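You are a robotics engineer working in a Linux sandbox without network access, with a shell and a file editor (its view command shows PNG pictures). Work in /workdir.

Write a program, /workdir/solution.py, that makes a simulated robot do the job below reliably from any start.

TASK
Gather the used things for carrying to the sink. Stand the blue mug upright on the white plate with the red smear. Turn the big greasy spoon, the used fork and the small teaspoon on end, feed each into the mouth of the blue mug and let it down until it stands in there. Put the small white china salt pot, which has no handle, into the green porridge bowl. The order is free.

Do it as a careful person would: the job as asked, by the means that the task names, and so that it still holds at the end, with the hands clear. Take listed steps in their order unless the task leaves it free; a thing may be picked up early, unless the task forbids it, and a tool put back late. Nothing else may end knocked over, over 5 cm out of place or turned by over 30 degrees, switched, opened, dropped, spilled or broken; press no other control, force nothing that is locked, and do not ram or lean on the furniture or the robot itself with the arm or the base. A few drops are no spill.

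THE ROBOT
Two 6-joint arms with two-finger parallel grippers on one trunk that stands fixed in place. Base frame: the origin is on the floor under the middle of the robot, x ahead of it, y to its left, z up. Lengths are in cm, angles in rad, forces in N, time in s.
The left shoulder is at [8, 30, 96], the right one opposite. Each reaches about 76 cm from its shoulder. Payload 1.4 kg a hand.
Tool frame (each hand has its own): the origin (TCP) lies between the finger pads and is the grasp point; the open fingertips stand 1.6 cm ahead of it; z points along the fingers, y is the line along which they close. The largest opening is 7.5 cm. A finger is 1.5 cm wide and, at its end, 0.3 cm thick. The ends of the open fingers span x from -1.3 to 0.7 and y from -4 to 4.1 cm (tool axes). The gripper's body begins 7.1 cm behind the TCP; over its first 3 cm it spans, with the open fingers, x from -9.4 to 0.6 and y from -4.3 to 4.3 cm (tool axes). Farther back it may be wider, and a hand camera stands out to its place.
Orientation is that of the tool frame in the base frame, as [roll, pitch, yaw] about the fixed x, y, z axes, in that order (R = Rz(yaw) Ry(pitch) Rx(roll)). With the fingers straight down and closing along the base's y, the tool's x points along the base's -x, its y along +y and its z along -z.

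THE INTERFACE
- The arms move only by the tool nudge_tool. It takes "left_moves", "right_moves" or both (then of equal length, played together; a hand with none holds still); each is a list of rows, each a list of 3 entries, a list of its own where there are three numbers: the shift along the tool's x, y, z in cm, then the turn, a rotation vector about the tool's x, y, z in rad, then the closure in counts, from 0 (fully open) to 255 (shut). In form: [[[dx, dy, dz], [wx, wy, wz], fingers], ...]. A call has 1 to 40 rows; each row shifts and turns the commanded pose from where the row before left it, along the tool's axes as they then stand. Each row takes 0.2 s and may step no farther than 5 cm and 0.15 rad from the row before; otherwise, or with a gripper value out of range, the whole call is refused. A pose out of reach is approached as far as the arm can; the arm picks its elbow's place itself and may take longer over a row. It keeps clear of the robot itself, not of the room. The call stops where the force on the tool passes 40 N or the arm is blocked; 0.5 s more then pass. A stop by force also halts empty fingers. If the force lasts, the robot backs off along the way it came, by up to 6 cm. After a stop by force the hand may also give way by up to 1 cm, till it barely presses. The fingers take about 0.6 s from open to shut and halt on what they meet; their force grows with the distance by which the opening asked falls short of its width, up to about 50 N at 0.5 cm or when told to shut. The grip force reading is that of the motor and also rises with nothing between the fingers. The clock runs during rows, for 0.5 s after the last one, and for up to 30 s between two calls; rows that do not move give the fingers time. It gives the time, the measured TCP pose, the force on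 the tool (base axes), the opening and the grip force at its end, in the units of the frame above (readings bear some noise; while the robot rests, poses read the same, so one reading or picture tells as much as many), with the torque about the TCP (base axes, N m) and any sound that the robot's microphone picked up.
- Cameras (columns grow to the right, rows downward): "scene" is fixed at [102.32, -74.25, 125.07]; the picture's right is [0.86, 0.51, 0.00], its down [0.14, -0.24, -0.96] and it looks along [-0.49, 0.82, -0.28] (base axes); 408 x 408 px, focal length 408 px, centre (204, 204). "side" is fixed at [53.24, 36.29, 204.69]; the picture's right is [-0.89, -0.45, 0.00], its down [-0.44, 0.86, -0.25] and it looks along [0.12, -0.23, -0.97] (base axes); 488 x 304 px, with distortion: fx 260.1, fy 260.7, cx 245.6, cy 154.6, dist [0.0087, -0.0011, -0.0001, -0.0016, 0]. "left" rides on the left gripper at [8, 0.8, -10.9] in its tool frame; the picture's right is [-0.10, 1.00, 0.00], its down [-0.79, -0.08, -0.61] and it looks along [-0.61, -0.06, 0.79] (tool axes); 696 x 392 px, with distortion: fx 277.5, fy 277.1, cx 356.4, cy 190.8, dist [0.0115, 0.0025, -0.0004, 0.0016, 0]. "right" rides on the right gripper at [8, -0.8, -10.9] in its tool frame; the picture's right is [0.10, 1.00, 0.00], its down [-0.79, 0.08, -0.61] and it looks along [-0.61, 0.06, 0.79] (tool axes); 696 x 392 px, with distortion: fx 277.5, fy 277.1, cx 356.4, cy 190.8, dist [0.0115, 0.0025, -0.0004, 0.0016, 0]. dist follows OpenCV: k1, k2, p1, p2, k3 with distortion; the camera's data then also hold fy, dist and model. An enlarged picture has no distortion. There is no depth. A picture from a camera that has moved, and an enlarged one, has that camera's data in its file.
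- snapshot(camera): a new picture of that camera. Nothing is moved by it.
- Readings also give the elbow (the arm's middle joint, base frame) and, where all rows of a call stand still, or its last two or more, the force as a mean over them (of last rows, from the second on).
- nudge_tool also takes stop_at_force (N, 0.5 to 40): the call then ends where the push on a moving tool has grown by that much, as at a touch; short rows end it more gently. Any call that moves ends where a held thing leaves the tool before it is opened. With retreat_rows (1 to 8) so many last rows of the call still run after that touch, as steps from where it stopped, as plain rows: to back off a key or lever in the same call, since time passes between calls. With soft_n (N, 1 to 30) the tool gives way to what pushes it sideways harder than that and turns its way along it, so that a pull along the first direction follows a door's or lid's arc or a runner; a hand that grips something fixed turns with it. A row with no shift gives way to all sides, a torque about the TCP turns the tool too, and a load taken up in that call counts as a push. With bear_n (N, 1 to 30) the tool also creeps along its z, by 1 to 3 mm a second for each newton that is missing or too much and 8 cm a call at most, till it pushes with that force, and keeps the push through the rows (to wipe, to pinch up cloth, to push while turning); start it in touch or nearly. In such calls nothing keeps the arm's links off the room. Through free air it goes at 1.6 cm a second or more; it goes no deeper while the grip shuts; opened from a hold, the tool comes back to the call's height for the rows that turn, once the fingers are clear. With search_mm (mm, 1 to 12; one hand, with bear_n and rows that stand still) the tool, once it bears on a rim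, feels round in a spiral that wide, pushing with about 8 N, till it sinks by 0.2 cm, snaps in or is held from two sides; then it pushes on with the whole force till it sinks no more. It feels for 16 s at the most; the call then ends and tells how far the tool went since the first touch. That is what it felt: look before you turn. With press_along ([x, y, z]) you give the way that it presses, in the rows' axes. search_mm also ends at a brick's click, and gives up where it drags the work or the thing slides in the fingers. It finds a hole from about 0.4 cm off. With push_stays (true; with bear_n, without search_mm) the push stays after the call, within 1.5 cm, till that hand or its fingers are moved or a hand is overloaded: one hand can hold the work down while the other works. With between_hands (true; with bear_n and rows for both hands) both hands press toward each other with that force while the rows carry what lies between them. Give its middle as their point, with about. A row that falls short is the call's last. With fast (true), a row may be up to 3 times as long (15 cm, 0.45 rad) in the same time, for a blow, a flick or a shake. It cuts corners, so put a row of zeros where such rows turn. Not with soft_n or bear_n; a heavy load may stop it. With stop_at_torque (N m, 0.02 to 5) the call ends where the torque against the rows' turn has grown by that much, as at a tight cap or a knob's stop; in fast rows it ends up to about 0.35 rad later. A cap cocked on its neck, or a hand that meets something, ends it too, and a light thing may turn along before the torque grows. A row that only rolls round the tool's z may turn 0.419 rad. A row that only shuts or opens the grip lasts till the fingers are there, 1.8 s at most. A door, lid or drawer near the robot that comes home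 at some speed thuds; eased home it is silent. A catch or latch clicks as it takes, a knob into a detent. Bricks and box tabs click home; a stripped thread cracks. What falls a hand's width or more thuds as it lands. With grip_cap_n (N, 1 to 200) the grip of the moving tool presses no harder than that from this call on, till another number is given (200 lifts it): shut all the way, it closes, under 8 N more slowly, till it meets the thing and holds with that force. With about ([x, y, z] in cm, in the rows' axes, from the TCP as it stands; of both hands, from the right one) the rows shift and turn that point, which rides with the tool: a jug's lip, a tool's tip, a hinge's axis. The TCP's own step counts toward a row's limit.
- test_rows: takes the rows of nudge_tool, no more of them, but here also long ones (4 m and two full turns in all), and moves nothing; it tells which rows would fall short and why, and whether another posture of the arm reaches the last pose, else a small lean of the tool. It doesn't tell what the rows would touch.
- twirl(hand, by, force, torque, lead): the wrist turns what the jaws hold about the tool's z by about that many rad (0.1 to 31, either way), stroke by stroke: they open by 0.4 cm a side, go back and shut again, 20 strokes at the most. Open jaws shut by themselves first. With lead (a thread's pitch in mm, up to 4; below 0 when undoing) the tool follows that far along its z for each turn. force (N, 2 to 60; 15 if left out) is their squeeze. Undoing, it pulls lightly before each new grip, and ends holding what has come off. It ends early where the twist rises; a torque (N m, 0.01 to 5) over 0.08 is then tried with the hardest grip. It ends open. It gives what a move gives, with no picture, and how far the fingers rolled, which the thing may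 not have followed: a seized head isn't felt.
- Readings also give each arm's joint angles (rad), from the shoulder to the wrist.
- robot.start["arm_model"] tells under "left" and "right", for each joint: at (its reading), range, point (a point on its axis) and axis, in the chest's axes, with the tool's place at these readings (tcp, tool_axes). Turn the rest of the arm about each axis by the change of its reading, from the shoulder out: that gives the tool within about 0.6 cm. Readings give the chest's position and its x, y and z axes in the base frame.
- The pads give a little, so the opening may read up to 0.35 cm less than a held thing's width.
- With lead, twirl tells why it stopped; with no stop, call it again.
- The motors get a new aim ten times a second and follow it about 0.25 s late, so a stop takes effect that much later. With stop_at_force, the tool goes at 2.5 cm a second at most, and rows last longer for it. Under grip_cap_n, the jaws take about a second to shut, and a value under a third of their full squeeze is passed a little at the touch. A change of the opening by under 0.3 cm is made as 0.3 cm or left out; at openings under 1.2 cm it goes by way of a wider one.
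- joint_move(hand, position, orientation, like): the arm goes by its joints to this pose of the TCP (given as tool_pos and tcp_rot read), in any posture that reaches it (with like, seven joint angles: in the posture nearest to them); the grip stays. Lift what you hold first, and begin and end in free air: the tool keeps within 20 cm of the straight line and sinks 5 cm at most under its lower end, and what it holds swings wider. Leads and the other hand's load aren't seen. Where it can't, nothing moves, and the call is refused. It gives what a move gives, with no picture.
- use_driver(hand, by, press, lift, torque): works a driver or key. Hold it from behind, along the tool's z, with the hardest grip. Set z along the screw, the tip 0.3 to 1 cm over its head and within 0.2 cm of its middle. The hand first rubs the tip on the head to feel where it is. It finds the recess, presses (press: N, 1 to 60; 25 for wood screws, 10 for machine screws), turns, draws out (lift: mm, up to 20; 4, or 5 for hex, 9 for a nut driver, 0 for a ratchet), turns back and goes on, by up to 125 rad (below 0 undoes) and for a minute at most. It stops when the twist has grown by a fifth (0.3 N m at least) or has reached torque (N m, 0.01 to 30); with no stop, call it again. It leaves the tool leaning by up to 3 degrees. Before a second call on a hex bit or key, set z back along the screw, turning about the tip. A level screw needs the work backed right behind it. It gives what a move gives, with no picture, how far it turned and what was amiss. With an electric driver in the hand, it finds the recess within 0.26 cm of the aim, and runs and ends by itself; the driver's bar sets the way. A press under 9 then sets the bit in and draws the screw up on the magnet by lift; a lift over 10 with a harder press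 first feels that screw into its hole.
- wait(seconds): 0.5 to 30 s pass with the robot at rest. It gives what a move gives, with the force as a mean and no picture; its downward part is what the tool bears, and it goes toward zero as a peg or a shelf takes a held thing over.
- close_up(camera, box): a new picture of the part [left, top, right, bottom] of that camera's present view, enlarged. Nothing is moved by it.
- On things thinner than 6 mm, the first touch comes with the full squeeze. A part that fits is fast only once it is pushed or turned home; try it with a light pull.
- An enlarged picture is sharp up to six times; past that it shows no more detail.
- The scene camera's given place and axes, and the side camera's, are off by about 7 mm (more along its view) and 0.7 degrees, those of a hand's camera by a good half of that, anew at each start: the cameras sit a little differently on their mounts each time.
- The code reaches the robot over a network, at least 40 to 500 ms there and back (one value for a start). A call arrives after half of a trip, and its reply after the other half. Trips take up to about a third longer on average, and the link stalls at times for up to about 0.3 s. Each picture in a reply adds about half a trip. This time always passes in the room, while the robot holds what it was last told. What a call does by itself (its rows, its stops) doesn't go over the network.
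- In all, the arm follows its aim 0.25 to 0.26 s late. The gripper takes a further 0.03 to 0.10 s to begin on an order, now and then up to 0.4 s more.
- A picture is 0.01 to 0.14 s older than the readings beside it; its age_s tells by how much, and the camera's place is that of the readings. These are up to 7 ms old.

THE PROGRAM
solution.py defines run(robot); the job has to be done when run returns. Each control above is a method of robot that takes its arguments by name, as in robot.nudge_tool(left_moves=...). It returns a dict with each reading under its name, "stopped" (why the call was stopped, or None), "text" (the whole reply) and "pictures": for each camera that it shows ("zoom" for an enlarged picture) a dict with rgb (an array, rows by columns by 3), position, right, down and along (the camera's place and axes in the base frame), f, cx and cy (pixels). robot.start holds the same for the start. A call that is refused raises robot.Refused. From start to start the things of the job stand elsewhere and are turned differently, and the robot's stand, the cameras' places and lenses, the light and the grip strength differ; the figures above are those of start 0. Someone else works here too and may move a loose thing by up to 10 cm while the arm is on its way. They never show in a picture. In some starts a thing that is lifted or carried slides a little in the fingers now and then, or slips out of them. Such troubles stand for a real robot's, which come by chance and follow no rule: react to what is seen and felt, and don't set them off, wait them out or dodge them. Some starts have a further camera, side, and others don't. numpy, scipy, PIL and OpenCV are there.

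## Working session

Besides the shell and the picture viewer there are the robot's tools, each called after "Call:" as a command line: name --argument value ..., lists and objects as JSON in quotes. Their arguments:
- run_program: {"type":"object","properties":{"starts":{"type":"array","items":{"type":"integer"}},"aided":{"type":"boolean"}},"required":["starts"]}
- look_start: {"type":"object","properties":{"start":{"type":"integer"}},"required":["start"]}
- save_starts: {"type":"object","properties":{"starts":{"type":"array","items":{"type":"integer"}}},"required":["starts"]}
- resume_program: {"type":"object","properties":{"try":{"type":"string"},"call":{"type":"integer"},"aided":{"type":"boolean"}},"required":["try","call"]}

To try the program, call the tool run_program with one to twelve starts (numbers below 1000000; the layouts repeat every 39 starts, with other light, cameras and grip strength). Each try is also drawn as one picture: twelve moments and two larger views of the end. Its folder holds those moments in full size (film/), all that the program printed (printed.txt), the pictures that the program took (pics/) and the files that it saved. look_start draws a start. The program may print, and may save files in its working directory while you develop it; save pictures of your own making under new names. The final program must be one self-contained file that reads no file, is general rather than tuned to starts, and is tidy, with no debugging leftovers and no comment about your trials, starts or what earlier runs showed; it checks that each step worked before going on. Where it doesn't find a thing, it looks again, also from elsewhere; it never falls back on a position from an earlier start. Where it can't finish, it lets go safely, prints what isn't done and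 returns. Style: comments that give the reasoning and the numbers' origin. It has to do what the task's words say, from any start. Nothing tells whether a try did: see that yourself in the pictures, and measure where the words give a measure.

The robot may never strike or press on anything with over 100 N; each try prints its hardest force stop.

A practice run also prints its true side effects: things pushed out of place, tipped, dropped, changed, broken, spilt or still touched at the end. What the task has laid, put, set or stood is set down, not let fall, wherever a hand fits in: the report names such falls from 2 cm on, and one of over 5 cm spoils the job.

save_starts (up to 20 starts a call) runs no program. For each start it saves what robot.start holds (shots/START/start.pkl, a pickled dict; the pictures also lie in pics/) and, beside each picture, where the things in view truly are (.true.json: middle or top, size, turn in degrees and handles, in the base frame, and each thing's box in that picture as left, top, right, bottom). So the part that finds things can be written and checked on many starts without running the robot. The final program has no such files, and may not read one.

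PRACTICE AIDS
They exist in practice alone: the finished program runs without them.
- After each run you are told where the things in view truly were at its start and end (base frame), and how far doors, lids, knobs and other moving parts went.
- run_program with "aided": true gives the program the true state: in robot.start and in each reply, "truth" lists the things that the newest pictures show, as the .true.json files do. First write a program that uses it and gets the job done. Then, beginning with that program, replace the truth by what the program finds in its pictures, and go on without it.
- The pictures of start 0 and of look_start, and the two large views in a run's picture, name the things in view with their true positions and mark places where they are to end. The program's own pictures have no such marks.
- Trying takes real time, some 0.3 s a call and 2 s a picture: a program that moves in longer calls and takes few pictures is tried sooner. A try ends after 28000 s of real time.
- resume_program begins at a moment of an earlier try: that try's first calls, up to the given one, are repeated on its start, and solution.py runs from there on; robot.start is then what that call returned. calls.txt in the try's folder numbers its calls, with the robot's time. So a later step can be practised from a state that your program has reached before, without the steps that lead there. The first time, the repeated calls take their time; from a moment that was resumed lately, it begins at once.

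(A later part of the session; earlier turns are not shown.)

Call:
run_program --starts '[117,120,122,125,126,131,133,137,138,140,142,144]' --aided true

```text
start 117: the program ran to its end; ended at 761 s after 371 calls; force stops 0; side effects: none; picture: runs/026_start117/film.png
truly, at the start (base frame, cm): used mug middle [82.9, -24.7, 94.7], turned -112.0 degrees; used side plate middle [61.4, 12.7, 91.0], turned 90.0 degrees; greasy spoon middle [47.8, -11.0, 90.9], turned 73.0 degrees; mug dirty top [83.6, -23.0, 90.7], turned -112.0 degrees; teaspoon middle [60.7, -21.6, 90.7], turned 33.0 degrees; used fork middle [53.3, 34.3, 91.1], turned 110.0 degrees; china salt pot middle [55.0, 52.6, 93.7], turned 94.0 degrees; porridge bowl middle [79.5, 40.0, 93.4], turned -87.0 degrees; top drawer middle [67.5, -31.6, 77.4], slid to 0.0 (shut 0.0, open 42.0); dish brush middle [72.2, -45.0, 92.0], turned -86.0 degrees; second drawer middle [67.4, -31.6, 60.9], slid to 0.0 (shut 0.0, open 42.0); mug of coffee middle [79.0, 21.5, 94.7], turned -120.0 degrees; right crockery cupboard door middle [47.7, 16.5, 49.0], turned to 0.0 degrees (shut 0.0, open 90.0)
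truly, at the end (base frame, cm): used mug middle [63.8, 12.4, 95.4], turned -28.0 degrees; used side plate middle [61.4, 12.7, 91.0], turned 90.0 degrees; greasy spoon middle [64.6, 14.4, 98.9], turned -153.0 degrees; mug dirty top [62.2, 13.3, 91.3], turned -28.0 degrees; teaspoon middle [63.2, 13.1, 97.3], turned -166.0 degrees; used fork middle [64.8, 12.3, 99.6], turned 150.0 degrees; china salt pot middle [79.0, 39.7, 94.5], turned 29.0 degrees; porridge bowl middle [79.5, 40.0, 93.4], turned -87.0 degrees
truly, parts that move: top drawer slides from 0 (shut) to 420 (open) mm: 0 at the start, 0 to 0 on the way, 0 at the end; second drawer slides from 0 (shut) to 420 (open) mm: 0 at the start, 0 to 0 on the way, 0 at the end; right crockery cupboard door turns from 0 (shut) to 90 (open) degrees: 0 at the start, 0 to 0 on the way, 0 at the end; kitchen scale tare button slides from 0 (shut) to 2 (open) mm: -0 at the start, -0 to -0 on the way, -0 at the end; blender speed dial turns from 0 (shut) to 120 (open) degrees: 0 at the start, 0 to 0 on the way, 0 at the end; dial turns from 0 (shut) to 355 (open) degrees: 0 at the start, 0 to 0 on the way, 0 at the end; kettle lid turns from 0 (shut) to 82 (open) degrees: -0 at the start, -0 to -0 on the way, -0 at the end; kettle switch turns from 0 (shut) to 14 (open) degrees: 0 at the start, 0 to 0 on the way, 0 at the end
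Setback: the right arm was stopped: stopped in row 6 (right hand): the arm was blocked (hand on something outside); the commanded pose is now the measured one.

start 120: the program ran to its end; ended at 867 s after 459 calls; force stops 0; side effects: none; picture: runs/026_start120/film.png
truly, at the start (base frame, cm): used mug middle [79.9, -17.4, 94.7], turned -17.0 degrees; used side plate middle [57.0, 15.0, 91.0], turned -90.0 degrees; greasy spoon middle [46.0, -6.0, 90.9], turned 162.0 degrees; mug dirty top [78.2, -16.9, 90.7], turned -17.0 degrees; teaspoon middle [46.6, -19.6, 90.7], turned -129.0 degrees; used fork middle [52.8, 34.7, 91.1], turned 170.0 degrees; china salt pot middle [45.2, 56.4, 93.7], turned 28.0 degrees; porridge bowl middle [73.1, 45.5, 93.4], turned 76.0 degrees; top drawer middle [62.5, -26.6, 77.4], slid to 0.0 (shut 0.0, open 42.0); dish brush middle [67.2, -40.0, 92.0], turned -86.0 degrees; second drawer middle [62.4, -26.6, 60.9], slid to 0.0 (shut 0.0, open 42.0); right crockery cupboard door middle [42.7, 21.5, 49.0], turned to 0.0 degrees (shut 0.0, open 90.0); mug of coffee middle [74.0, 26.5, 94.7], turned -120.0 degrees
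truly, at the end (base frame, cm): used mug middle [58.3, 14.2, 95.4], turned -45.0 degrees; used side plate middle [57.0, 15.0, 91.0], turned -90.0 degrees; greasy spoon middle [59.6, 16.8, 99.2], turned -161.0 degrees; mug dirty top [57.0, 15.5, 91.3], turned -45.0 degrees; teaspoon middle [57.8, 15.7, 97.6], turned -162.0 degrees; used fork middle [59.7, 16.0, 99.4], turned -166.0 degrees; china salt pot middle [73.0, 45.7, 94.5], turned -50.0 degrees; porridge bowl middle [73.1, 45.5, 93.4], turned 77.0 degrees
truly, parts that move: top drawer slides from 0 (shut) to 420 (open) mm: 0 at the start, 0 to 0 on the way, 0 at the end; second drawer slides from 0 (shut) to 420 (open) mm: 0 at the start, 0 to 0 on the way, 0 at the end; right crockery cupboard door turns from 0 (shut) to 90 (open) degrees: 0 at the start, 0 to 0 on the way, 0 at the end; kitchen scale tare button slides from 0 (shut) to 2 (open) mm: -0 at the start, -0 to -0 on the way, -0 at the end; kettle switch turns from 0 (shut) to 14 (open) degrees: 0 at the start, 0 to 0 on the way, 0 at the end; blender speed dial turns from 0 (shut) to 120 (open) degrees: 0 at the start, 0 to 0 on the way, 0 at the end; dial turns from 0 (shut) to 355 (open) degrees: 0 at the start, 0 to 0 on the way, 0 at the end; spray bottle trigger turns from 0 (shut) to 20 (open) degrees: -0 at the start, -0 to -0 on the way, -0 at the end
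Setback: the fork is not where it was.
Setback: the right arm was stopped: stopped in row 8 (right hand): the held thing left the tool; the commanded pose is now the measured one.

start 122: the program ran to its end; ended at 493 s after 273 calls; force stops 0; side effects: none; picture: runs/026_start122/film.png
truly, at the start (base frame, cm): used mug middle [72.8, -28.7, 94.7], turned -119.0 degrees; used side plate middle [52.0, 5.0, 91.0], turned -90.0 degrees; greasy spoon middle [38.1, -19.1, 90.9], turned 67.0 degrees; mug dirty top [73.7, -27.1, 90.7], turned -119.0 degrees; teaspoon middle [46.9, -28.5, 90.7], turned 97.0 degrees; used fork middle [50.4, 20.8, 91.1], turned 164.0 degrees; china salt pot middle [37.7, 39.0, 93.7], turned 67.0 degrees; porridge bowl middle [66.7, 38.0, 93.4], turned 172.0 degrees; top drawer middle [57.5, -36.6, 77.4], slid to 0.0 (shut 0.0, open 42.0); mug of coffee middle [69.0, 16.5, 94.7], turned -120.0 degrees; second drawer middle [57.4, -36.6, 60.9], slid to 0.0 (shut 0.0, open 42.0); right crockery cupboard door middle [37.7, 11.5, 49.0], turned to 0.0 degrees (shut 0.0, open 90.0); dish brush middle [62.2, -50.0, 92.0], turned -86.0 degrees
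truly, at the end (base frame, cm): used mug middle [52.8, 3.5, 95.4], turned -75.0 degrees; used side plate middle [52.0, 5.0, 91.0], turned -90.0 degrees; greasy spoon middle [55.1, 6.0, 99.1], turned -167.0 degrees; mug dirty top [52.3, 5.2, 91.3], turned -75.0 degrees; teaspoon middle [53.2, 5.3, 97.7], turned -167.0 degrees; used fork middle [55.0, 5.2, 99.4], turned -180.0 degrees; china salt pot middle [67.2, 38.2, 94.5], turned 35.0 degrees; porridge bowl middle [66.7, 38.0, 93.4], turned 172.0 degrees
truly, parts that move: top drawer slides from 0 (shut) to 420 (open) mm: 0 at the start, 0 to 0 on the way, 0 at the end; second drawer slides from 0 (shut) to 420 (open) mm: 0 at the start, 0 to 0 on the way, 0 at the end; right crockery cupboard door turns from 0 (shut) to 90 (open) degrees: 0 at the start, 0 to 0 on the way, 0 at the end; kitchen scale tare button slides from 0 (shut) to 2 (open) mm: -0 at the start, -0 to -0 on the way, -0 at the end; dial turns from 0 (shut) to 355 (open) degrees: 0 at the start, 0 to 0 on the way, 0 at the end; blender speed dial turns from 0 (shut) to 120 (open) degrees: 0 at the start, 0 to 0 on the way, 0 at the end; kettle switch turns from 0 (shut) to 14 (open) degrees: 0 at the start, 0 to 0 on the way, 0 at the end; kettle lid turns from 0 (shut) to 82 (open) degrees: -0 at the start, -0 to -0 on the way, -0 at the end

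start 125: the program ran to its end; ended at 732 s after 356 calls; force stops 0; side effects: none; picture: runs/026_start125/film.png
truly, at the start (base frame, cm): used mug middle [67.4, -39.7, 94.7], turned 59.0 degrees; used side plate middle [46.6, -10.6, 91.0], turned -176.0 degrees; greasy spoon middle [54.1, -35.1, 90.9], turned -114.0 degrees; mug dirty top [66.5, -41.2, 90.7], turned 59.0 degrees; teaspoon middle [41.8, -42.7, 90.7], turned 117.0 degrees; used fork middle [47.9, 8.7, 91.1], turned 2.0 degrees; china salt pot middle [43.7, 22.6, 93.7], turned 51.0 degrees; porridge bowl middle [72.0, 20.2, 93.4], turned 18.0 degrees; left crockery cupboard door middle [42.7, 36.2, 49.0], turned to 0.0 degrees (shut 0.0, open 100.0); top drawer middle [62.5, -56.6, 77.4], slid to 0.0 (shut 0.0, open 42.0)
truly, at the end (base frame, cm): used mug middle [47.1, -8.4, 95.4], turned 91.0 degrees; used side plate middle [46.6, -10.6, 91.0], turned -175.0 degrees; greasy spoon middle [49.5, -11.8, 99.1], turned 165.0 degrees; mug dirty top [47.2, -10.2, 91.3], turned 91.0 degrees; teaspoon middle [47.8, -10.4, 97.2], turned 172.0 degrees; used fork middle [49.7, -12.3, 99.8], turned 114.0 degrees; china salt pot middle [73.0, 19.9, 94.5], turned 85.0 degrees; porridge bowl middle [72.0, 20.2, 93.4], turned 18.0 degrees
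truly, parts that move: left crockery cupboard door turns from 0 (shut) to 100 (open) degrees: 0 at the start, 0 to 0 on the way, 0 at the end; top drawer slides from 0 (shut) to 420 (open) mm: 0 at the start, 0 to 0 on the way, 0 at the end; kitchen scale tare button slides from 0 (shut) to 2 (open) mm: -0 at the start, -0 to -0 on the way, -0 at the end; dial turns from 0 (shut) to 355 (open) degrees: 0 at the start, 0 to 0 on the way, 0 at the end; kettle switch turns from 0 (shut) to 14 (open) degrees: 0 at the start, 0 to 0 on the way, 0 at the end; blender speed dial turns from 0 (shut) to 120 (open) degrees: 0 at the start, 0 to 0 on the way, 0 at the end; kettle lid turns from 0 (shut) to 82 (open) degrees: -0 at the start, -0 to -0 on the way, -0 at the end; second drawer slides from 0 (shut) to 420 (open) mm: 0 at the start, 0 to 0 on the way, 0 at the end
Setback: the big spoon does not go down far enough.
Setback: the big spoon does not go down far enough.
Setback: the big spoon does not go down far enough.

start 126: the program ran to its end; ended at 540 s after 285 calls; force stops 0; side effects: none; picture: runs/026_start126/film.png
truly, at the start (base frame, cm): used mug middle [63.5, -24.3, 94.7], turned 119.0 degrees; used side plate middle [52.0, 0.0, 91.0], turned -90.0 degrees; greasy spoon middle [47.0, -17.0, 90.9], turned -90.0 degrees; mug dirty top [64.4, -25.9, 90.7], turned 119.0 degrees; teaspoon middle [45.0, -38.7, 90.7], turned 21.0 degrees; used fork middle [50.1, 21.4, 91.1], turned -99.0 degrees; china salt pot middle [37.9, 19.3, 93.7], turned -116.0 degrees; porridge bowl middle [62.2, 28.8, 93.4], turned -4.0 degrees; top drawer middle [57.5, -41.6, 77.4], slid to 0.0 (shut 0.0, open 42.0); second drawer middle [57.4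, -41.6, 60.9], slid to 0.0 (shut 0.0, open 42.0); left crockery cupboard door middle [37.7, 51.2, 49.0], turned to 0.0 degrees (shut 0.0, open 100.0)
truly, at the end (base frame, cm): used mug middle [51.5, 1.6, 95.4], turned 125.0 degrees; used side plate middle [52.0, 0.0, 91.0], turned -90.0 degrees; greasy spoon middle [54.9, 1.5, 99.2], turned -157.0 degrees; mug dirty top [52.5, 0.1, 91.3], turned 125.0 degrees; teaspoon middle [53.1, -1.4, 97.7], turned 155.0 degrees; used fork middle [55.1, 0.7, 99.5], turned -171.0 degrees; china salt pot middle [62.8, 29.0, 94.5], turned -62.0 degrees; porridge bowl middle [62.2, 28.8, 93.4], turned -4.0 degrees
truly, parts that move: top drawer slides from 0 (shut) to 420 (open) mm: 0 at the start, 0 to 0 on the way, 0 at the end; second drawer slides from 0 (shut) to 420 (open) mm: 0 at the start, 0 to 0 on the way, 0 at the end; left crockery cupboard door turns from 0 (shut) to 100 (open) degrees: 0 at the start, 0 to 0 on the way, 0 at the end; blender speed dial turns from 0 (shut) to 120 (open) degrees: 0 at the start, 0 to 0 on the way, 0 at the end; kitchen scale tare button slides from 0 (shut) to 2 (open) mm: -0 at the start, -0 to -0 on the way, -0 at the end; dial turns from 0 (shut) to 355 (open) degrees: 0 at the start, 0 to 0 on the way, 0 at the end; kettle switch turns from 0 (shut) to 14 (open) degrees: 0 at the start, 0 to 0 on the way, 0 at the end; kettle lid turns from 0 (shut) to 82 (open) degrees: -0 at the start, -0 to -0 on the way, -0 at the end
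Setback: the right arm was stopped: stopped in row 7 (right hand): the held thing left the tool; the commanded pose is now the measured one.

start 131: the program ran to its end; ended at 514 s after 257 calls; force stops 0; side effects: none; picture: runs/026_start131/film.png
truly, at the start (base frame, cm): used mug middle [66.8, -29.5, 94.7], turned 157.0 degrees; used side plate middle [47.0, 5.0, 91.0], turned -90.0 degrees; greasy spoon middle [32.7, -17.3, 90.9], turned -102.0 degrees; mug dirty top [68.5, -30.2, 90.7], turned 157.0 degrees; teaspoon middle [43.7, -16.1, 90.7], turned 55.0 degrees; used fork middle [44.7, 27.3, 91.1], turned -103.0 degrees; china salt pot middle [34.6, 28.5, 93.7], turned -171.0 degrees; porridge bowl middle [63.0, 38.4, 93.4], turned 127.0 degrees; dish brush middle [57.2, -50.0, 92.0], turned -86.0 degrees; mug of coffee middle [64.0, 16.5, 94.7], turned -120.0 degrees; top drawer middle [52.5, -36.6, 77.4], slid to 0.0 (shut 0.0, open 42.0)
truly, at the end (base frame, cm): used mug middle [45.7, 5.1, 95.4], turned -170.0 degrees; used side plate middle [47.0, 5.0, 91.0], turned -90.0 degrees; greasy spoon middle [50.3, 6.0, 99.2], turned -180.0 degrees; mug dirty top [47.5, 5.4, 91.3], turned -170.0 degrees; teaspoon middle [47.7, 3.9, 97.7], turned 143.0 degrees; used fork middle [49.9, 4.2, 99.5], turned 162.0 degrees; china salt pot middle [63.4, 38.4, 94.5], turned -136.0 degrees; porridge bowl middle [63.0, 38.4, 93.4], turned 127.0 degrees; dish brush middle [57.2, -50.0, 92.0], turned -86.0 degrees
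truly, parts that move: top drawer slides from 0 (shut) to 420 (open) mm: 0 at the start, 0 to 0 on the way, 0 at the end; kitchen scale tare button slides from 0 (shut) to 2 (open) mm: -0 at the start, -0 to -0 on the way, -0 at the end; blender speed dial turns from 0 (shut) to 120 (open) degrees: 0 at the start, 0 to 0 on the way, 0 at the end; dial turns from 0 (shut) to 355 (open) degrees: 0 at the start, 0 to 0 on the way, 0 at the end; kettle switch turns from 0 (shut) to 14 (open) degrees: 0 at the start, 0 to 0 on the way, 0 at the end; kettle lid turns from 0 (shut) to 82 (open) degrees: -0 at the start, -0 to -0 on the way, -0 at the end; spray bottle trigger turns from 0 (shut) to 20 (open) degrees: -0 at the start, -0 to -0 on the way, -0 at the end; second drawer slides from 0 (shut) to 420 (open) mm: 0 at the start, 0 to 0 on the way, 0 at the end
Setback: the big spoon is not where it was.

start 133: the program ran to its end; ended at 473 s after 241 calls; force stops 0; side effects: none; picture: runs/026_start133/film.png
truly, at the start (base frame, cm): used mug middle [65.8, -29.0, 94.7], turned 172.0 degrees; used side plate middle [52.0, 0.0, 91.0], turned -90.0 degrees; greasy spoon middle [47.0, -17.0, 90.9], turned -90.0 degrees; mug dirty top [67.6, -29.2, 90.7], turned 172.0 degrees; teaspoon middle [37.5, -24.8, 90.7], turned -87.0 degrees; used fork middle [49.7, 26.4, 91.1], turned -84.0 degrees; china salt pot middle [41.0, 30.9, 93.7], turned -130.0 degrees; porridge bowl middle [68.8, 37.0, 93.4], turned 151.0 degrees; top drawer middle [57.5, -41.6, 77.4], slid to 0.0 (shut 0.0, open 42.0); second drawer middle [57.4, -41.6, 60.9], slid to 0.0 (shut 0.0, open 42.0)
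truly, at the end (base frame, cm): used mug middle [50.8, -0.3, 95.4], turned -169.0 degrees; used side plate middle [52.0, 0.0, 91.0], turned -90.0 degrees; greasy spoon middle [55.4, 0.3, 99.2], turned 175.0 degrees; mug dirty top [52.5, 0.1, 91.3], turned -169.0 degrees; teaspoon middle [53.4, 0.5, 97.7], turned 179.0 degrees; used fork middle [54.7, -1.5, 99.4], turned 145.0 degrees; china salt pot middle [69.6, 37.4, 94.5], turned -108.0 degrees; porridge bowl middle [68.8, 37.0, 93.4], turned 151.0 degrees
truly, parts that move: top drawer slides from 0 (shut) to 420 (open) mm: 0 at the start, 0 to 0 on the way, 0 at the end; second drawer slides from 0 (shut) to 420 (open) mm: 0 at the start, 0 to 0 on the way, 0 at the end; blender speed dial turns from 0 (shut) to 120 (open) degrees: 0 at the start, 0 to 0 on the way, 0 at the end; dial turns from 0 (shut) to 355 (open) degrees: 0 at the start, 0 to 0 on the way, 0 at the end; kitchen scale tare button slides from 0 (shut) to 2 (open) mm: -0 at the start, -0 to -0 on the way, -0 at the end; kettle switch turns from 0 (shut) to 14 (open) degrees: 0 at the start, 0 to 0 on the way, 0 at the end; kettle lid turns from 0 (shut) to 82 (open) degrees: -0 at the start, -0 to -0 on the way, -0 at the end

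start 137: the program ran to its end; ended at 543 s after 285 calls; force stops 0; side effects: none; picture: runs/026_start137/film.png
truly, at the start (base frame, cm): used mug middle [65.4, -19.9, 94.7], turned -140.0 degrees; used side plate middle [52.0, 0.0, 91.0], turned -90.0 degrees; greasy spoon middle [37.2, -22.0, 90.9], turned -88.0 degrees; mug dirty top [66.8, -18.7, 90.7], turned -140.0 degrees; teaspoon middle [48.9, -16.7, 90.7], turned 171.0 degrees; used fork middle [44.2, 17.5, 91.1], turned -24.0 degrees; china salt pot middle [45.3, 30.6, 93.7], turned -27.0 degrees; porridge bowl middle [63.1, 35.7, 93.4], turned -28.0 degrees; top drawer middle [57.5, -41.6, 77.4], slid to 0.0 (shut 0.0, open 42.0); mug of coffee middle [69.0, 11.5, 94.7], turned -120.0 degrees; second drawer middle [57.4, -41.6, 60.9], slid to 0.0 (shut 0.0, open 42.0); right crockery cupboard door middle [37.7, 6.5, 49.0], turned to 0.0 degrees (shut 0.0, open 90.0); side plate middle [55.0, 28.0, 51.8], turned -101.0 degrees
truly, at the end (base frame, cm): used mug middle [51.9, -1.1, 95.4], turned -112.0 degrees; used side plate middle [52.0, 0.0, 91.0], turned -90.0 degrees; greasy spoon middle [55.6, 0.5, 99.2], turned 166.0 degrees; mug dirty top [52.6, 0.6, 91.3], turned -112.0 degrees; teaspoon middle [53.7, 1.4, 97.6], turned 179.0 degrees; used fork middle [54.7, -1.1, 99.4], turned 139.0 degrees; china salt pot middle [63.6, 35.8, 94.5], turned -77.0 degrees; porridge bowl middle [63.1, 35.7, 93.4], turned -28.0 degrees
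truly, parts that move: top drawer slides from 0 (shut) to 420 (open) mm: 0 at the start, 0 to 0 on the way, 0 at the end; second drawer slides from 0 (shut) to 420 (open) mm: 0 at the start, 0 to 0 on the way, 0 at the end; right crockery cupboard door turns from 0 (shut) to 90 (open) degrees: 0 at the start, 0 to 0 on the way, 0 at the end; kitchen scale tare button slides from 0 (shut) to 2 (open) mm: -0 at the start, -0 to -0 on the way, -0 at the end; dial turns from 0 (shut) to 355 (open) degrees: 0 at the start, 0 to 0 on the way, 0 at the end; blender speed dial turns from 0 (shut) to 120 (open) degrees: 0 at the start, 0 to 0 on the way, 0 at the end; kettle switch turns from 0 (shut) to 14 (open) degrees: 0 at the start, 0 to 0 on the way, 0 at the end; kettle lid turns from 0 (shut) to 82 (open) degrees: -0 at the start, -0 to -0 on the way, -0 at the end
Setback: the big spoon is not where it was.

start 138: the program ran to its end; ended at 566 s after 336 calls; force stops 0; side effects: none; picture: runs/026_start138/film.png
truly, at the start (base frame, cm): used mug middle [69.7, -18.5, 94.7], turned -63.0 degrees; used side plate middle [57.0, 0.0, 91.0], turned -90.0 degrees; greasy spoon middle [44.6, -17.9, 90.9], turned -151.0 degrees; mug dirty top [68.9, -16.9, 90.7], turned -63.0 degrees; teaspoon middle [55.4, -36.8, 90.7], turned -45.0 degrees; used fork middle [47.7, 16.8, 91.1], turned 175.0 degrees; china salt pot middle [46.5, 30.2, 93.7], turned -93.0 degrees; porridge bowl middle [71.7, 37.0, 93.4], turned -132.0 degrees; top drawer middle [62.5, -41.6, 77.4], slid to 0.0 (shut 0.0, open 42.0); second drawer middle [62.4, -41.6, 60.9], slid to 0.0 (shut 0.0, open 42.0)
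truly, at the end (base frame, cm): used mug middle [60.6, 0.5, 95.4], turned -29.0 degrees; used side plate middle [57.0, 0.0, 91.0], turned -90.0 degrees; greasy spoon middle [61.7, 0.4, 99.2], turned 171.0 degrees; mug dirty top [59.1, 1.3, 91.3], turned -29.0 degrees; teaspoon middle [59.8, 1.3, 97.6], turned -170.0 degrees; used fork middle [61.7, 2.2, 99.5], turned -168.0 degrees; china salt pot middle [72.3, 36.7, 94.5], turned -78.0 degrees; porridge bowl middle [71.7, 37.0, 93.4], turned -132.0 degrees
truly, parts that move: top drawer slides from 0 (shut) to 420 (open) mm: 0 at the start, 0 to 0 on the way, 0 at the end; second drawer slides from 0 (shut) to 420 (open) mm: 0 at the start, 0 to 0 on the way, 0 at the end; kitchen scale tare button slides from 0 (shut) to 2 (open) mm: -0 at the start, -0 to -0 on the way, -0 at the end; blender speed dial turns from 0 (shut) to 120 (open) degrees: 0 at the start, 0 to 0 on the way, 0 at the end; dial turns from 0 (shut) to 355 (open) degrees: 0 at the start, 0 to 0 on the way, 0 at the end; kettle switch turns from 0 (shut) to 14 (open) degrees: 0 at the start, 0 to 0 on the way, 0 at the end; kettle lid turns from 0 (shut) to 82 (open) degrees: -0 at the start, -0 to -0 on the way, -0 at the end; right crockery cupboard door turns from 0 (shut) to 90 (open) degrees: 0 at the start, 0 to 0 on the way, 0 at the end
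Setback: the left arm was stopped: stopped in row 8 (left hand): the held thing left the tool; the commanded pose is now the measured one.

start 140: the program ran to its end; ended at 489 s after 259 calls; force stops 0; side effects: none; picture: runs/026_start140/film.png
truly, at the start (base frame, cm): used mug middle [68.9, -25.7, 94.7], turned 37.0 degrees; used side plate middle [52.0, 0.0, 91.0], turned -90.0 degrees; greasy spoon middle [47.9, -20.8, 90.9], turned -45.0 degrees; mug dirty top [67.5, -26.8, 90.7], turned 37.0 degrees; teaspoon middle [47.6, -36.9, 90.7], turned -22.0 degrees; used fork middle [51.4, 21.2, 91.1], turned 88.0 degrees; china salt pot middle [41.4, 28.8, 93.7], turned 157.0 degrees; porridge bowl middle [62.8, 28.2, 93.4], turned -86.0 degrees; top drawer middle [57.5, -41.6, 77.4], slid to 0.0 (shut 0.0, open 42.0); left crockery cupboard door middle [37.7, 51.2, 49.0], turned to 0.0 degrees (shut 0.0, open 100.0); second drawer middle [57.4, -41.6, 60.9], slid to 0.0 (shut 0.0, open 42.0)
truly, at the end (base frame, cm): used mug middle [53.0, 2.0, 95.4], turned 75.0 degrees; used side plate middle [52.0, 0.0, 91.0], turned -90.0 degrees; greasy spoon middle [55.4, 0.3, 99.1], turned 170.0 degrees; mug dirty top [52.5, 0.3, 91.3], turned 75.0 degrees; teaspoon middle [52.2, -1.5, 97.7], turned 132.0 degrees; used fork middle [55.0, -1.0, 99.5], turned 145.0 degrees; china salt pot middle [63.4, 28.1, 94.5], turned 130.0 degrees; porridge bowl middle [62.8, 28.2, 93.4], turned -86.0 degrees
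truly, parts that move: top drawer slides from 0 (shut) to 420 (open) mm: 0 at the start, 0 to 0 on the way, 0 at the end; left crockery cupboard door turns from 0 (shut) to 100 (open) degrees: 0 at the start, 0 to 0 on the way, 0 at the end; second drawer slides from 0 (shut) to 420 (open) mm: 0 at the start, 0 to 0 on the way, 0 at the end; blender speed dial turns from 0 (shut) to 120 (open) degrees: 0 at the start, 0 to 0 on the way, 0 at the end; dial turns from 0 (shut) to 355 (open) degrees: 0 at the start, 0 to 0 on the way, 0 at the end; kettle switch turns from 0 (shut) to 14 (open) degrees: 0 at the start, 0 to 0 on the way, 0 at the end; kettle lid turns from 0 (shut) to 82 (open) degrees: -0 at the start, -0 to -0 on the way, -0 at the end; kitchen scale tare button slides from 0 (shut) to 2 (open) mm: -0 at the start, -0 to -0 on the way, -0 at the end

start 142: the program ran to its end; ended at 488 s after 258 calls; force stops 0; side effects: none; picture: runs/026_start142/film.png
truly, at the start (base frame, cm): used mug middle [66.8, -12.8, 94.7], turned -20.0 degrees; used side plate middle [52.0, 5.0, 91.0], turned -90.0 degrees; greasy spoon middle [49.9, -16.4, 90.9], turned -121.0 degrees; mug dirty top [65.1, -12.2, 90.7], turned -20.0 degrees; teaspoon middle [38.0, -17.5, 90.7], turned 109.0 degrees; used fork middle [41.7, 18.9, 91.1], turned 2.0 degrees; china salt pot middle [45.8, 36.5, 93.7], turned 58.0 degrees; porridge bowl middle [68.0, 39.8, 93.4], turned -28.0 degrees; top drawer middle [57.5, -36.6, 77.4], slid to 0.0 (shut 0.0, open 42.0); mug of coffee middle [69.0, 16.5, 94.7], turned -120.0 degrees; second drawer middle [57.4, -36.6, 60.9], slid to 0.0 (shut 0.0, open 42.0); right crockery cupboard door middle [37.7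, 11.5, 49.0], turned to 0.0 degrees (shut 0.0, open 90.0); dish brush middle [62.2, -50.0, 92.0], turned -86.0 degrees
truly, at the end (base frame, cm): used mug middle [54.0, 5.9, 95.4], turned 10.0 degrees; used side plate middle [52.0, 5.0, 91.0], turned -90.0 degrees; greasy spoon middle [55.1, 5.9, 99.1], turned -172.0 degrees; mug dirty top [52.3, 5.5, 91.3], turned 10.0 degrees; teaspoon middle [53.2, 5.4, 97.7], turned -178.0 degrees; used fork middle [54.7, 6.7, 99.4], turned -154.0 degrees; china salt pot middle [68.1, 39.7, 94.5], turned 74.0 degrees; porridge bowl middle [68.0, 39.8, 93.4], turned -28.0 degrees
truly, parts that move: top drawer slides from 0 (shut) to 420 (open) mm: 0 at the start, 0 to 0 on the way, 0 at the end; second drawer slides from 0 (shut) to 420 (open) mm: 0 at the start, 0 to 0 on the way, 0 at the end; right crockery cupboard door turns from 0 (shut) to 90 (open) degrees: 0 at the start, 0 to 0 on the way, 0 at the end; dial turns from 0 (shut) to 355 (open) degrees: 0 at the start, 0 to 0 on the way, 0 at the end; blender speed dial turns from 0 (shut) to 120 (open) degrees: 0 at the start, 0 to 0 on the way, 0 at the end; kitchen scale tare button slides from 0 (shut) to 2 (open) mm: -0 at the start, -0 to -0 on the way, -0 at the end; kettle switch turns from 0 (shut) to 14 (open) degrees: 0 at the start, 0 to 0 on the way, 0 at the end; kettle lid turns from 0 (shut) to 82 (open) degrees: -0 at the start, -0 to -0 on the way, -0 at the end

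start 144: the program ran to its end; ended at 504 s after 265 calls; force stops 0; side effects: none; picture: runs/026_start144/film.png
truly, at the start (base frame, cm): used mug middle [65.1, -58.5, 94.7], turned -63.0 degrees; used side plate middle [47.0, -35.0, 91.0], turned -90.0 degrees; greasy spoon middle [33.6, -56.3, 90.9], turned -82.0 degrees; mug dirty top [64.3, -56.9, 90.7], turned -63.0 degrees; teaspoon middle [47.4, -59.9, 90.7], turned -95.0 degrees; used fork middle [37.0, -16.8, 91.1], turned -158.0 degrees; china salt pot middle [40.3, -1.8, 93.7], turned 89.0 degrees; porridge bowl middle [67.5, -3.6, 93.4], turned -20.0 degrees; kitchen scale tare button middle [59.7, 17.1, 91.9], slid to -0.0 (shut 0.0, open 0.2); kitchen scale middle [68.0, 23.0, 90.9], turned -87.0 degrees
truly, at the end (base frame, cm): used mug middle [49.0, -36.3, 95.4], turned -36.0 degrees; used side plate middle [47.0, -35.0, 91.0], turned -90.0 degrees; greasy spoon middle [50.0, -34.2, 99.2], turned -165.0 degrees; mug dirty top [47.5, -35.3, 91.3], turned -36.0 degrees; teaspoon middle [48.1, -34.7, 97.7], turned -173.0 degrees; used fork middle [50.2, -34.9, 99.5], turned -176.0 degrees; china salt pot middle [68.0, -3.7, 94.5], turned -26.0 degrees; porridge bowl middle [67.5, -3.6, 93.4], turned -20.0 degrees
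truly, parts that move: kitchen scale tare button slides from 0 (shut) to 2 (open) mm: -0 at the start, -0 to -0 on the way, -0 at the end; blender speed dial turns from 0 (shut) to 120 (open) degrees: 0 at the start, 0 to 0 on the way, 0 at the end; dial turns from 0 (shut) to 355 (open) degrees: 0 at the start, 0 to 0 on the way, 0 at the end; kettle switch turns from 0 (shut) to 14 (open) degrees: 0 at the start, 0 to 0 on the way, 0 at the end; kettle lid turns from 0 (shut) to 82 (open) degrees: -0 at the start, -0 to -0 on the way, -0 at the end; top drawer slides from 0 (shut) to 420 (open) mm: 0 at the start, 0 to 0 on the way, 0 at the end
Setback: the salt pot is not between the jaws.
```

```bash
cd /workdir/dev; cat lg; grep -n '!!\|SETBACK\|DROP' ../runs/026_start{117,125,144}/log.txt | cut -c1-230
```

```text
#!/bin/bash
# lg run from to : terse log between line numbers
sed -n "${2:-1},${3:-999}p" /workdir/runs/$1*/log.txt | grep -v -e 'watch(' -e 'CHECKPOINT' -e 'plan_slide.*\[0. 0. 0.\]' -e ' put_in(.*) $' -e ' pick_up(.*) $' ${4:+-e "$4"} | sed -E 's/settle\([^)]*\)/settle/; s/plan_homing\(([a-z]*)[^)]*\) -> \(([0-9.]*) \[[^]]*\]/plan_homing(\1) \2/; s/measure_load\([^)]*\)\)/measure_load/; s/ +/ /g' | cut -c1-200
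../runs/026_start117/log.txt:2:DROP ('side',)
../runs/026_start117/log.txt:48:   !! 93 stopped in row 6 (right hand): the arm was blocked (hand on something outside); the commanded pose is now the measured one ['stopped in row 6 (right hand): the arm was blocked (hand on some
../runs/026_start117/log.txt:49:    90 settle([80.52 -29.52 98.36 y-76 t94.1] 0.30) SETBACK the right arm was stopped: stopped in row 6 (right hand): the arm was blocked (hand on something outside); the commanded pose is now the m
../runs/026_start117/log.txt:50:  77 take_hold(right blue mug EarHold [82.47 -28.93 97.81 y-76 t94.1]) SETBACK the right arm was stopped: stopped in row 6 (right hand): the arm was blocked (hand on something outside); the commande
../runs/026_start117/log.txt:51:77 draw_mug(right EarHold [82.47 -28.93 97.81 y-76 t94.1] [72.84 -23.41 97.81 y-54 t94.1]) SETBACK the right arm was stopped: stopped in row 6 (right hand): the arm was blocked (hand on something ou
../runs/026_start125/log.txt:2:DROP ()
../runs/026_start125/log.txt:129:  201 lower(right [49.88 -10.72 99.89 y164 t71.1] 7.00 1.50) SETBACK the big spoon does not go down far enough
../runs/026_start125/log.txt:130:194 put_in(right) SETBACK the big spoon does not go down far enough
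../runs/026_start125/log.txt:148:  220 lower(right [51.09 -10.20 99.85 y143 t74.7] 7.00 2.00) SETBACK the big spoon does not go down far enough
../runs/026_start125/log.txt:149:212 put_in(right) SETBACK the big spoon does not go down far enough
../runs/026_start125/log.txt:194:  272 lower(right [51.22 -9.90 99.81 y-151 t72.5] 7.00 2.50) SETBACK the big spoon does not go down far enough
../runs/026_start125/log.txt:195:262 put_in(right) SETBACK the big spoon does not go down far enough
../runs/026_start144/log.txt:2:DROP ('side',)
../runs/026_start144/log.txt:19:  30 take_hold(right salt pot BellyHold [39.23 -1.53 96.08 y-171 t116.0]) SETBACK the salt pot is not between the jaws
../runs/026_start144/log.txt:20:30 pick_up(right salt pot [39.23 -1.53 96.08 y-171 t116.0]) SETBACK the salt pot is not between the jaws
```

View /workdir/runs/026_start117/film.png

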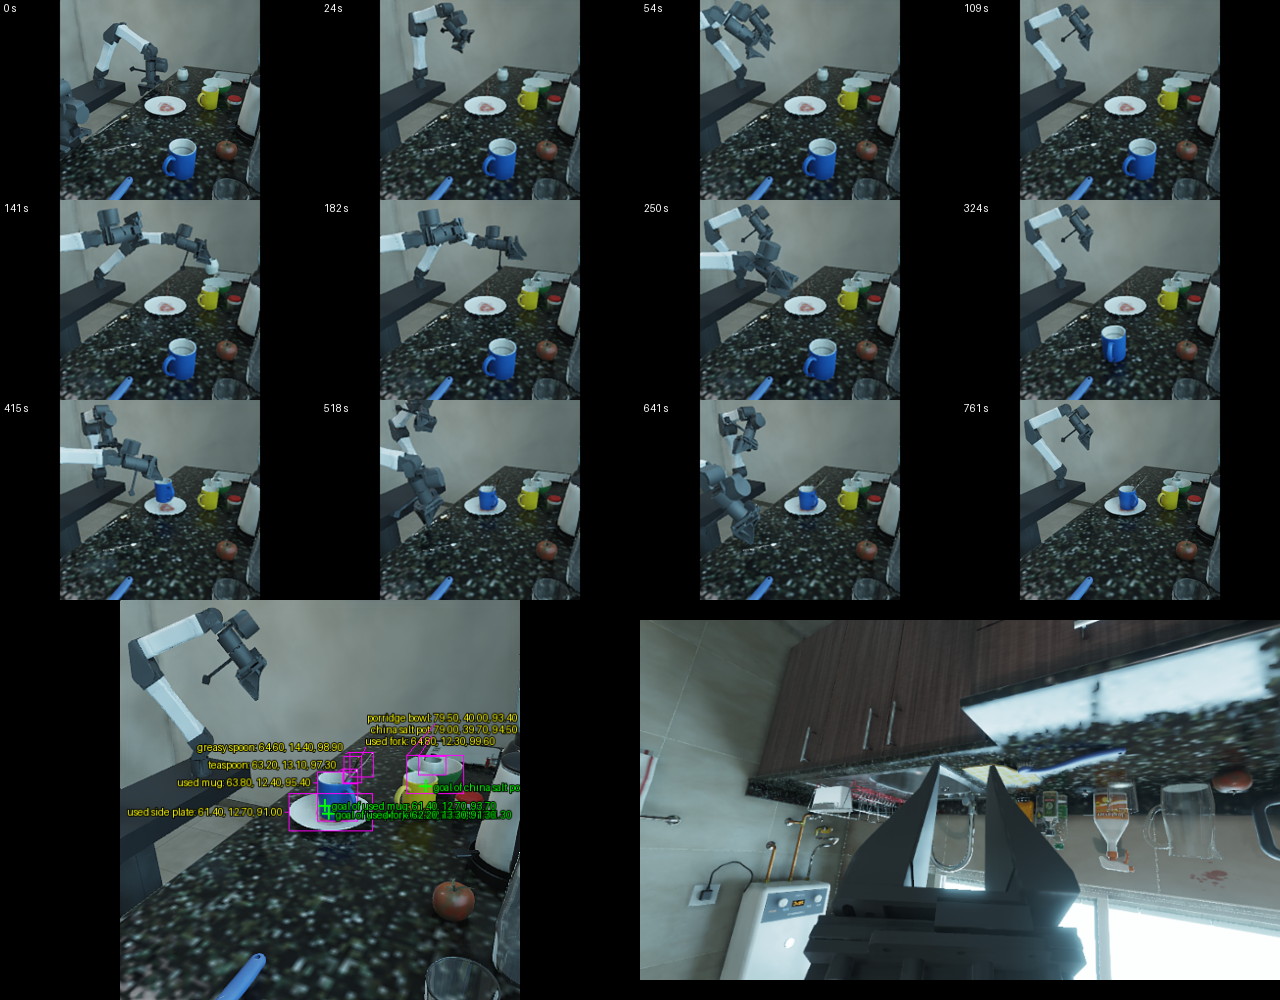

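```bash
cd /workdir/dev; ./lg 026_start117 30 90; echo ------; ./lg 026_start144 1 50
```

```text
 presence green bowl [79.63 39.59 90.47 y0 t0.0] 0.39 sc:0.38 le:0.00 ri:0.40 ERR [ 0.1 -0.4 0.5] y-87.0 t0
 60-60 plan_homing(left) 3.14 [78.08 39.43 91.68 y-65 t11.2] [76.84 39.30 100.68 y-65 t11.2]) 
 60-65 settle off [0.06 0.09 0.13] 0.5
 66-70 settle off [-0.12 0.08 -0. ] 0.1
 70-71 touch_down(1 2.00) at [75.62 39.44 98.82 y-178 t104.8] gap 6.19
 71-72 touch_down(2 1.15) at [75.82 39.51 97.94 y-178 t103.6] gap 6.19
 65-72 lower(left [78.08 39.43 91.68 y-65 t11.2] 2.00 1.50) gap 6.19
 presence salt pot [79.19 39.11 91.04 y-65 t0.0] 0.53 sc:0.46 ri:0.57 ERR [ 0.2 -0.6 0.2] y29.0 t0
BROUGHT salt pot True t 170.2 TRUE [79.0, 39.7, 94.5] y29.0 t0
77-77 plan_grasp(blue mug) 
77-77 plan_draw() -> (right EarHold [82.47 -28.93 97.81 y-76 t94.1] [72.84 -23.41 97.81 y-54 t94.1]) 
 presence blue mug [83.85 -23.51 90.41 y-104 t0.0] 0.35 sc:0.26 le:0.31 ri:0.46 ERR [ 0.5 -0.7 0.4] y-112.0 t0
 84-84 settle off [-0.03 -0.07 0.1 ] 0.3
 presence blue mug [83.77 -23.45 90.43 y-112 t0.0] 0.37 sc:0.26 le:0.33 ri:0.49 ERR [ 0.2 -0.5 0.5] y-112.0 t0
 87-89 settle off [-0.03 -0.04 -0.17] 0.6
 !! 93 stopped in row 6 (right hand): the arm was blocked (hand on something outside); the commanded pose is now the measured one ['stopped in row 6 (right hand): the arm was blocked (hand on somethin
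 90 settle SETBACK the right arm was stopped: stopped in row 6 (right hand): the arm was blocked (hand on something outside); the commanded pose is now the measured one
 77 take_hold(right blue mug EarHold [82.47 -28.93 97.81 y-76 t94.1]) SETBACK the right arm was stopped: stopped in row 6 (right hand): the arm was blocked (hand on something outside); the commanded p
77 draw_mug(right EarHold [82.47 -28.93 97.81 y-76 t94.1] [72.84 -23.41 97.81 y-54 t94.1]) SETBACK the right arm was stopped: stopped in row 6 (right hand): the arm was blocked (hand on something outs
PRINT Setback: the right arm was stopped: stopped in row 6 (right hand): the arm was blocked (hand on something outside); the commanded pose is now the measured one.
 95-96 withdraw(left) 
 96-98 withdraw(right) 
93-98 recover() 
 98-98 withdraw(left) 
 98-98 withdraw(right) 
 presence blue mug [84.17 -23.01 90.00 y-104 t0.0] 0.38 ERR [ 0.6 -0.2 0. ] y-110.0 t0
98-109 seek(blue mug) 
109-109 plan_grasp(blue mug) 
109-109 plan_draw() -> (right EarHold [82.46 -28.66 97.81 y-75 t93.4] [74.75 -25.48 97.81 y-35 t93.4]) 
 presence blue mug [83.67 -23.25 90.44 y-104 t0.0] 0.38 sc:0.28 le:0.31 ri:0.50 ERR [ 0.1 -0.4 0.5] y-110.0 t0
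 116-116 settle off [0.2 0.22 0.22] 0.8
 presence blue mug [83.61 -23.30 90.36 y-112 t0.0] 0.33 sc:0.29 le:0.30 ri:0.38 ERR [-0.2 -0.4 0.4] y-110.0 t0
 119-124 settle off [-0. 0.04 0.24] 0.2
 125-127 settle off [ 0.02 0.09 -0.08] 0.4
 128-128 settle off [-0.03 -0.08 -0.02] 0.5
 109-129 take_hold(right blue mug EarHold [82.46 -28.66 97.81 y-75 t93.4]) 
 130-131 settle off [ 0.02 0.06 -0.35] 0.4
 132-133 touch_down(3 1.00) at [74.37 -25.79 98.62 y-36 t92.3] gap 1.26
109-135 draw_mug(right EarHold [82.46 -28.66 97.81 y-75 t93.4] [74.75 -25.48 97.81 y-35 t93.4]) 
BROUGHT blue mug False t 312.2 TRUE [73.1, -21.7, 94.7] y-73.0 t0
 135-136 withdraw(left) 
 136-138 withdraw(right) 
 presence blue mug [72.90 -20.03 90.00 y-68 t0.0] 0.5 ERR [ 0.5 -0.1 0. ] y-73.0 t0
135-149 seek(blue mug) 
149-149 plan_grasp(blue mug) -> (right [72.81 -16.59 99.50 y-170 t110.1]) 
 presence blue mug [72.84 -20.18 89.70 y-68 t0.0] 0.3 sc:0.36 le:0.25 ERR [ 0.5 -0.2 -0.3] y-73.0 t0
 155-155 settle off [ 0.06 -0.11 0.01] 0.2
 presence blue mug [72.42 -19.88 90.51 y-68 t0.0] 0.45 sc:0.34 le:0.36 ri:0.67 ERR [0. 0.1 0.5] y-73.0 t0
 158-160 settle off [-0.06 -0.11 0.21] 0.3
 161-162 settle off [0.07 0.09 0.16] 0.4
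 163-163 settle off [-0.09 -0.01 -0.02] 0.3
 149-164 take_hold(right blue mug RimHold [72.81 -16.59 99.50 y-170 t110.1]) 
 165-167 settle off [-0.04 -0.02 -0.05] 0.1
 presence blue mug [72.96 -19.63 93.24 y-71 t2.7] 0.31 sc:0.28 le:0.31 ri:0.34 ERR [ 0.2 -0.1 -0.3] y-69.0 t2
------
/workdir/runs/026_start144
DROP ('side',)
 presence plate [48.14 -35.21 90.00 y0 t0.0] 0.29 sc:0.29 ERR [ 1.1 -0.2 0. ] y-90.0 t0
 presence plate [46.85 -34.63 90.00 y0 t0.0] 0.63 ERR [-0.1 0.4 0. ] y-90.0 t0
 presence blue mug [63.90 -56.12 90.00 y-60 t0.0] 0.54 ERR [-0.3 0.7 0. ] y-63.0 t0
 presence green bowl [66.63 -3.20 90.00 y0 t0.0] 0.46 ERR [-0.9 0.4 0. ] y-20.0 t0
 presence salt pot [40.07 -1.40 90.00 y0 t0.0] 0.55 ERR [-0.2 0.4 0. ] y89.0 t0
 presence yellow mug [64.23 -21.35 90.00 y-112 t0.0] 0.56 ERR [-0.5 0.4 0. ] y-120.0 t0
0-30 survey() {plate:[46.85 -34.63 90.00 y0 t0.0] blue mug:[63.90 -56.12 90.00 y-60 t0.0] green bowl:[66.63 -3.20 90.00 y0 t0.0] salt pot:[40.07 -1.40 90.00 y0 t0.0] yellow mug:[64.23 -21.35 90.00 y-1
30-30 plan_grasp(salt pot) -> (right [39.23 -1.53 96.08 y-171 t116.0]) 
 presence salt pot [39.53 -1.03 89.49 y0 t0.0] 0.62 sc:0.58 le:0.64 ERR [-0.8 0.8 -0.5] y89.0 t0
 36-36 settle off [0.03 0.07 0.06] 0.2
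 presence salt pot [39.37 -0.93 89.88 y0 t0.0] 0.41 sc:0.58 le:0.58 ri:0.19 ERR [-0.9 0.9 -0.1] y89.0 t0
 39-40 settle off [0.02 0.1 0.14] 0.3
 41-41 settle off [-0.15 0.07 0.13] 0.5
 42-43 settle off [ 0.13 -0.07 -0.05] 0.4
 30 take_hold(right salt pot BellyHold [39.23 -1.53 96.08 y-171 t116.0]) SETBACK the salt pot is not between the jaws
30 pick_up(right salt pot [39.23 -1.53 96.08 y-171 t116.0]) SETBACK the salt pot is not between the jaws
PRINT Setback: the salt pot is not between the jaws.
 46-47 withdraw(left) 
 47-49 withdraw(right) 
44-49 recover() 
 49-49 withdraw(left) 
 49-49 withdraw(right) 
 presence salt pot [43.75 -2.05 90.00 y0 t0.0] 0.64 ERR [-0.3 0.4 0. ] y-81.0 t0
49-60 seek(salt pot) 
60-60 plan_grasp(salt pot) -> (right [43.01 -1.63 96.01 y151 t115.8]) 
 presence salt pot [45.10 -3.33 90.10 y0 t0.0] 0.29 sc:0.33 le:0.08 ri:0.50 ERR [ 1.1 -0.9 0.1] y-81.0 t0
 67-67 settle off [-0.1 -0. -0.19] 0.2
 presence salt pot [43.82 -2.24 90.40 y0 t0.0] 0.26 sc:0.47 le:0.07 ri:0.24 ERR [-0.2 0.2 0.4] y-81.0 t0
 70-72 settle off [-0.05 -0.2 -0.13] 0.7
 73-73 settle off [0.03 0.05 0.18] 0.4
 74-75 settle off [ 0.01 -0.11 -0.11] 0.4
 60-76 take_hold(right salt pot BellyHold [43.01 -1.63 96.01 y151 t115.8]) 
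 77-78 settle off [-0.02 0.2 -0.25] 0.6
 presence salt pot [43.95 -2.15 93.02 y0 t1.7] 0.27 sc:0.43 le:0.10 ri:0.24 ERR [-0.2 0.1 0.3] y-81.0 t1
 presence salt pot [44.25 -2.28 93.11 y-2 t2.0] 0.38 sc:0.41 le:0.12 ri:0.43 ERR [ 0.1 -0. 0.4] y-81.0 t1
 81-81 measure_load grasp p[ 4.74 -0.03 3.84] r[ -27. -116. 18.] gap 6.40
 81-81 plan_homing(right) 1.57 [66.92 -3.13 91.08 y52 t5.7] [67.15 -3.08 100.08 y52 t5.7]) 
 83-84 settle off [-0.01 -0.11 -0.06] 0.5
 presence salt pot [66.19 -3.29 99.78 y53 t4.4] 0.24 sc:0.29 le:0.38 ri:0.18 ERR [-0.6 -0.1 0.2] y-27.0 t3
 presence salt pot [67.55 -2.95 100.11 y52 t10.7] 0.29 sc:0.21 le:0.14 ri:0.37 ERR [0.4 0. 0.4] y-27.0 t3
 87-87 measure_load grasp p[4.45 0.03 4.28] r[ -29. -121. 17.] gap 6.40
 presence green bowl [65.92 -3.80 90.95 y0 t0.0] 0.3 sc:0.09 le:0.30 ri:0.56 ERR [-1.6 -0.2 0.9] y-20.0 t0
```

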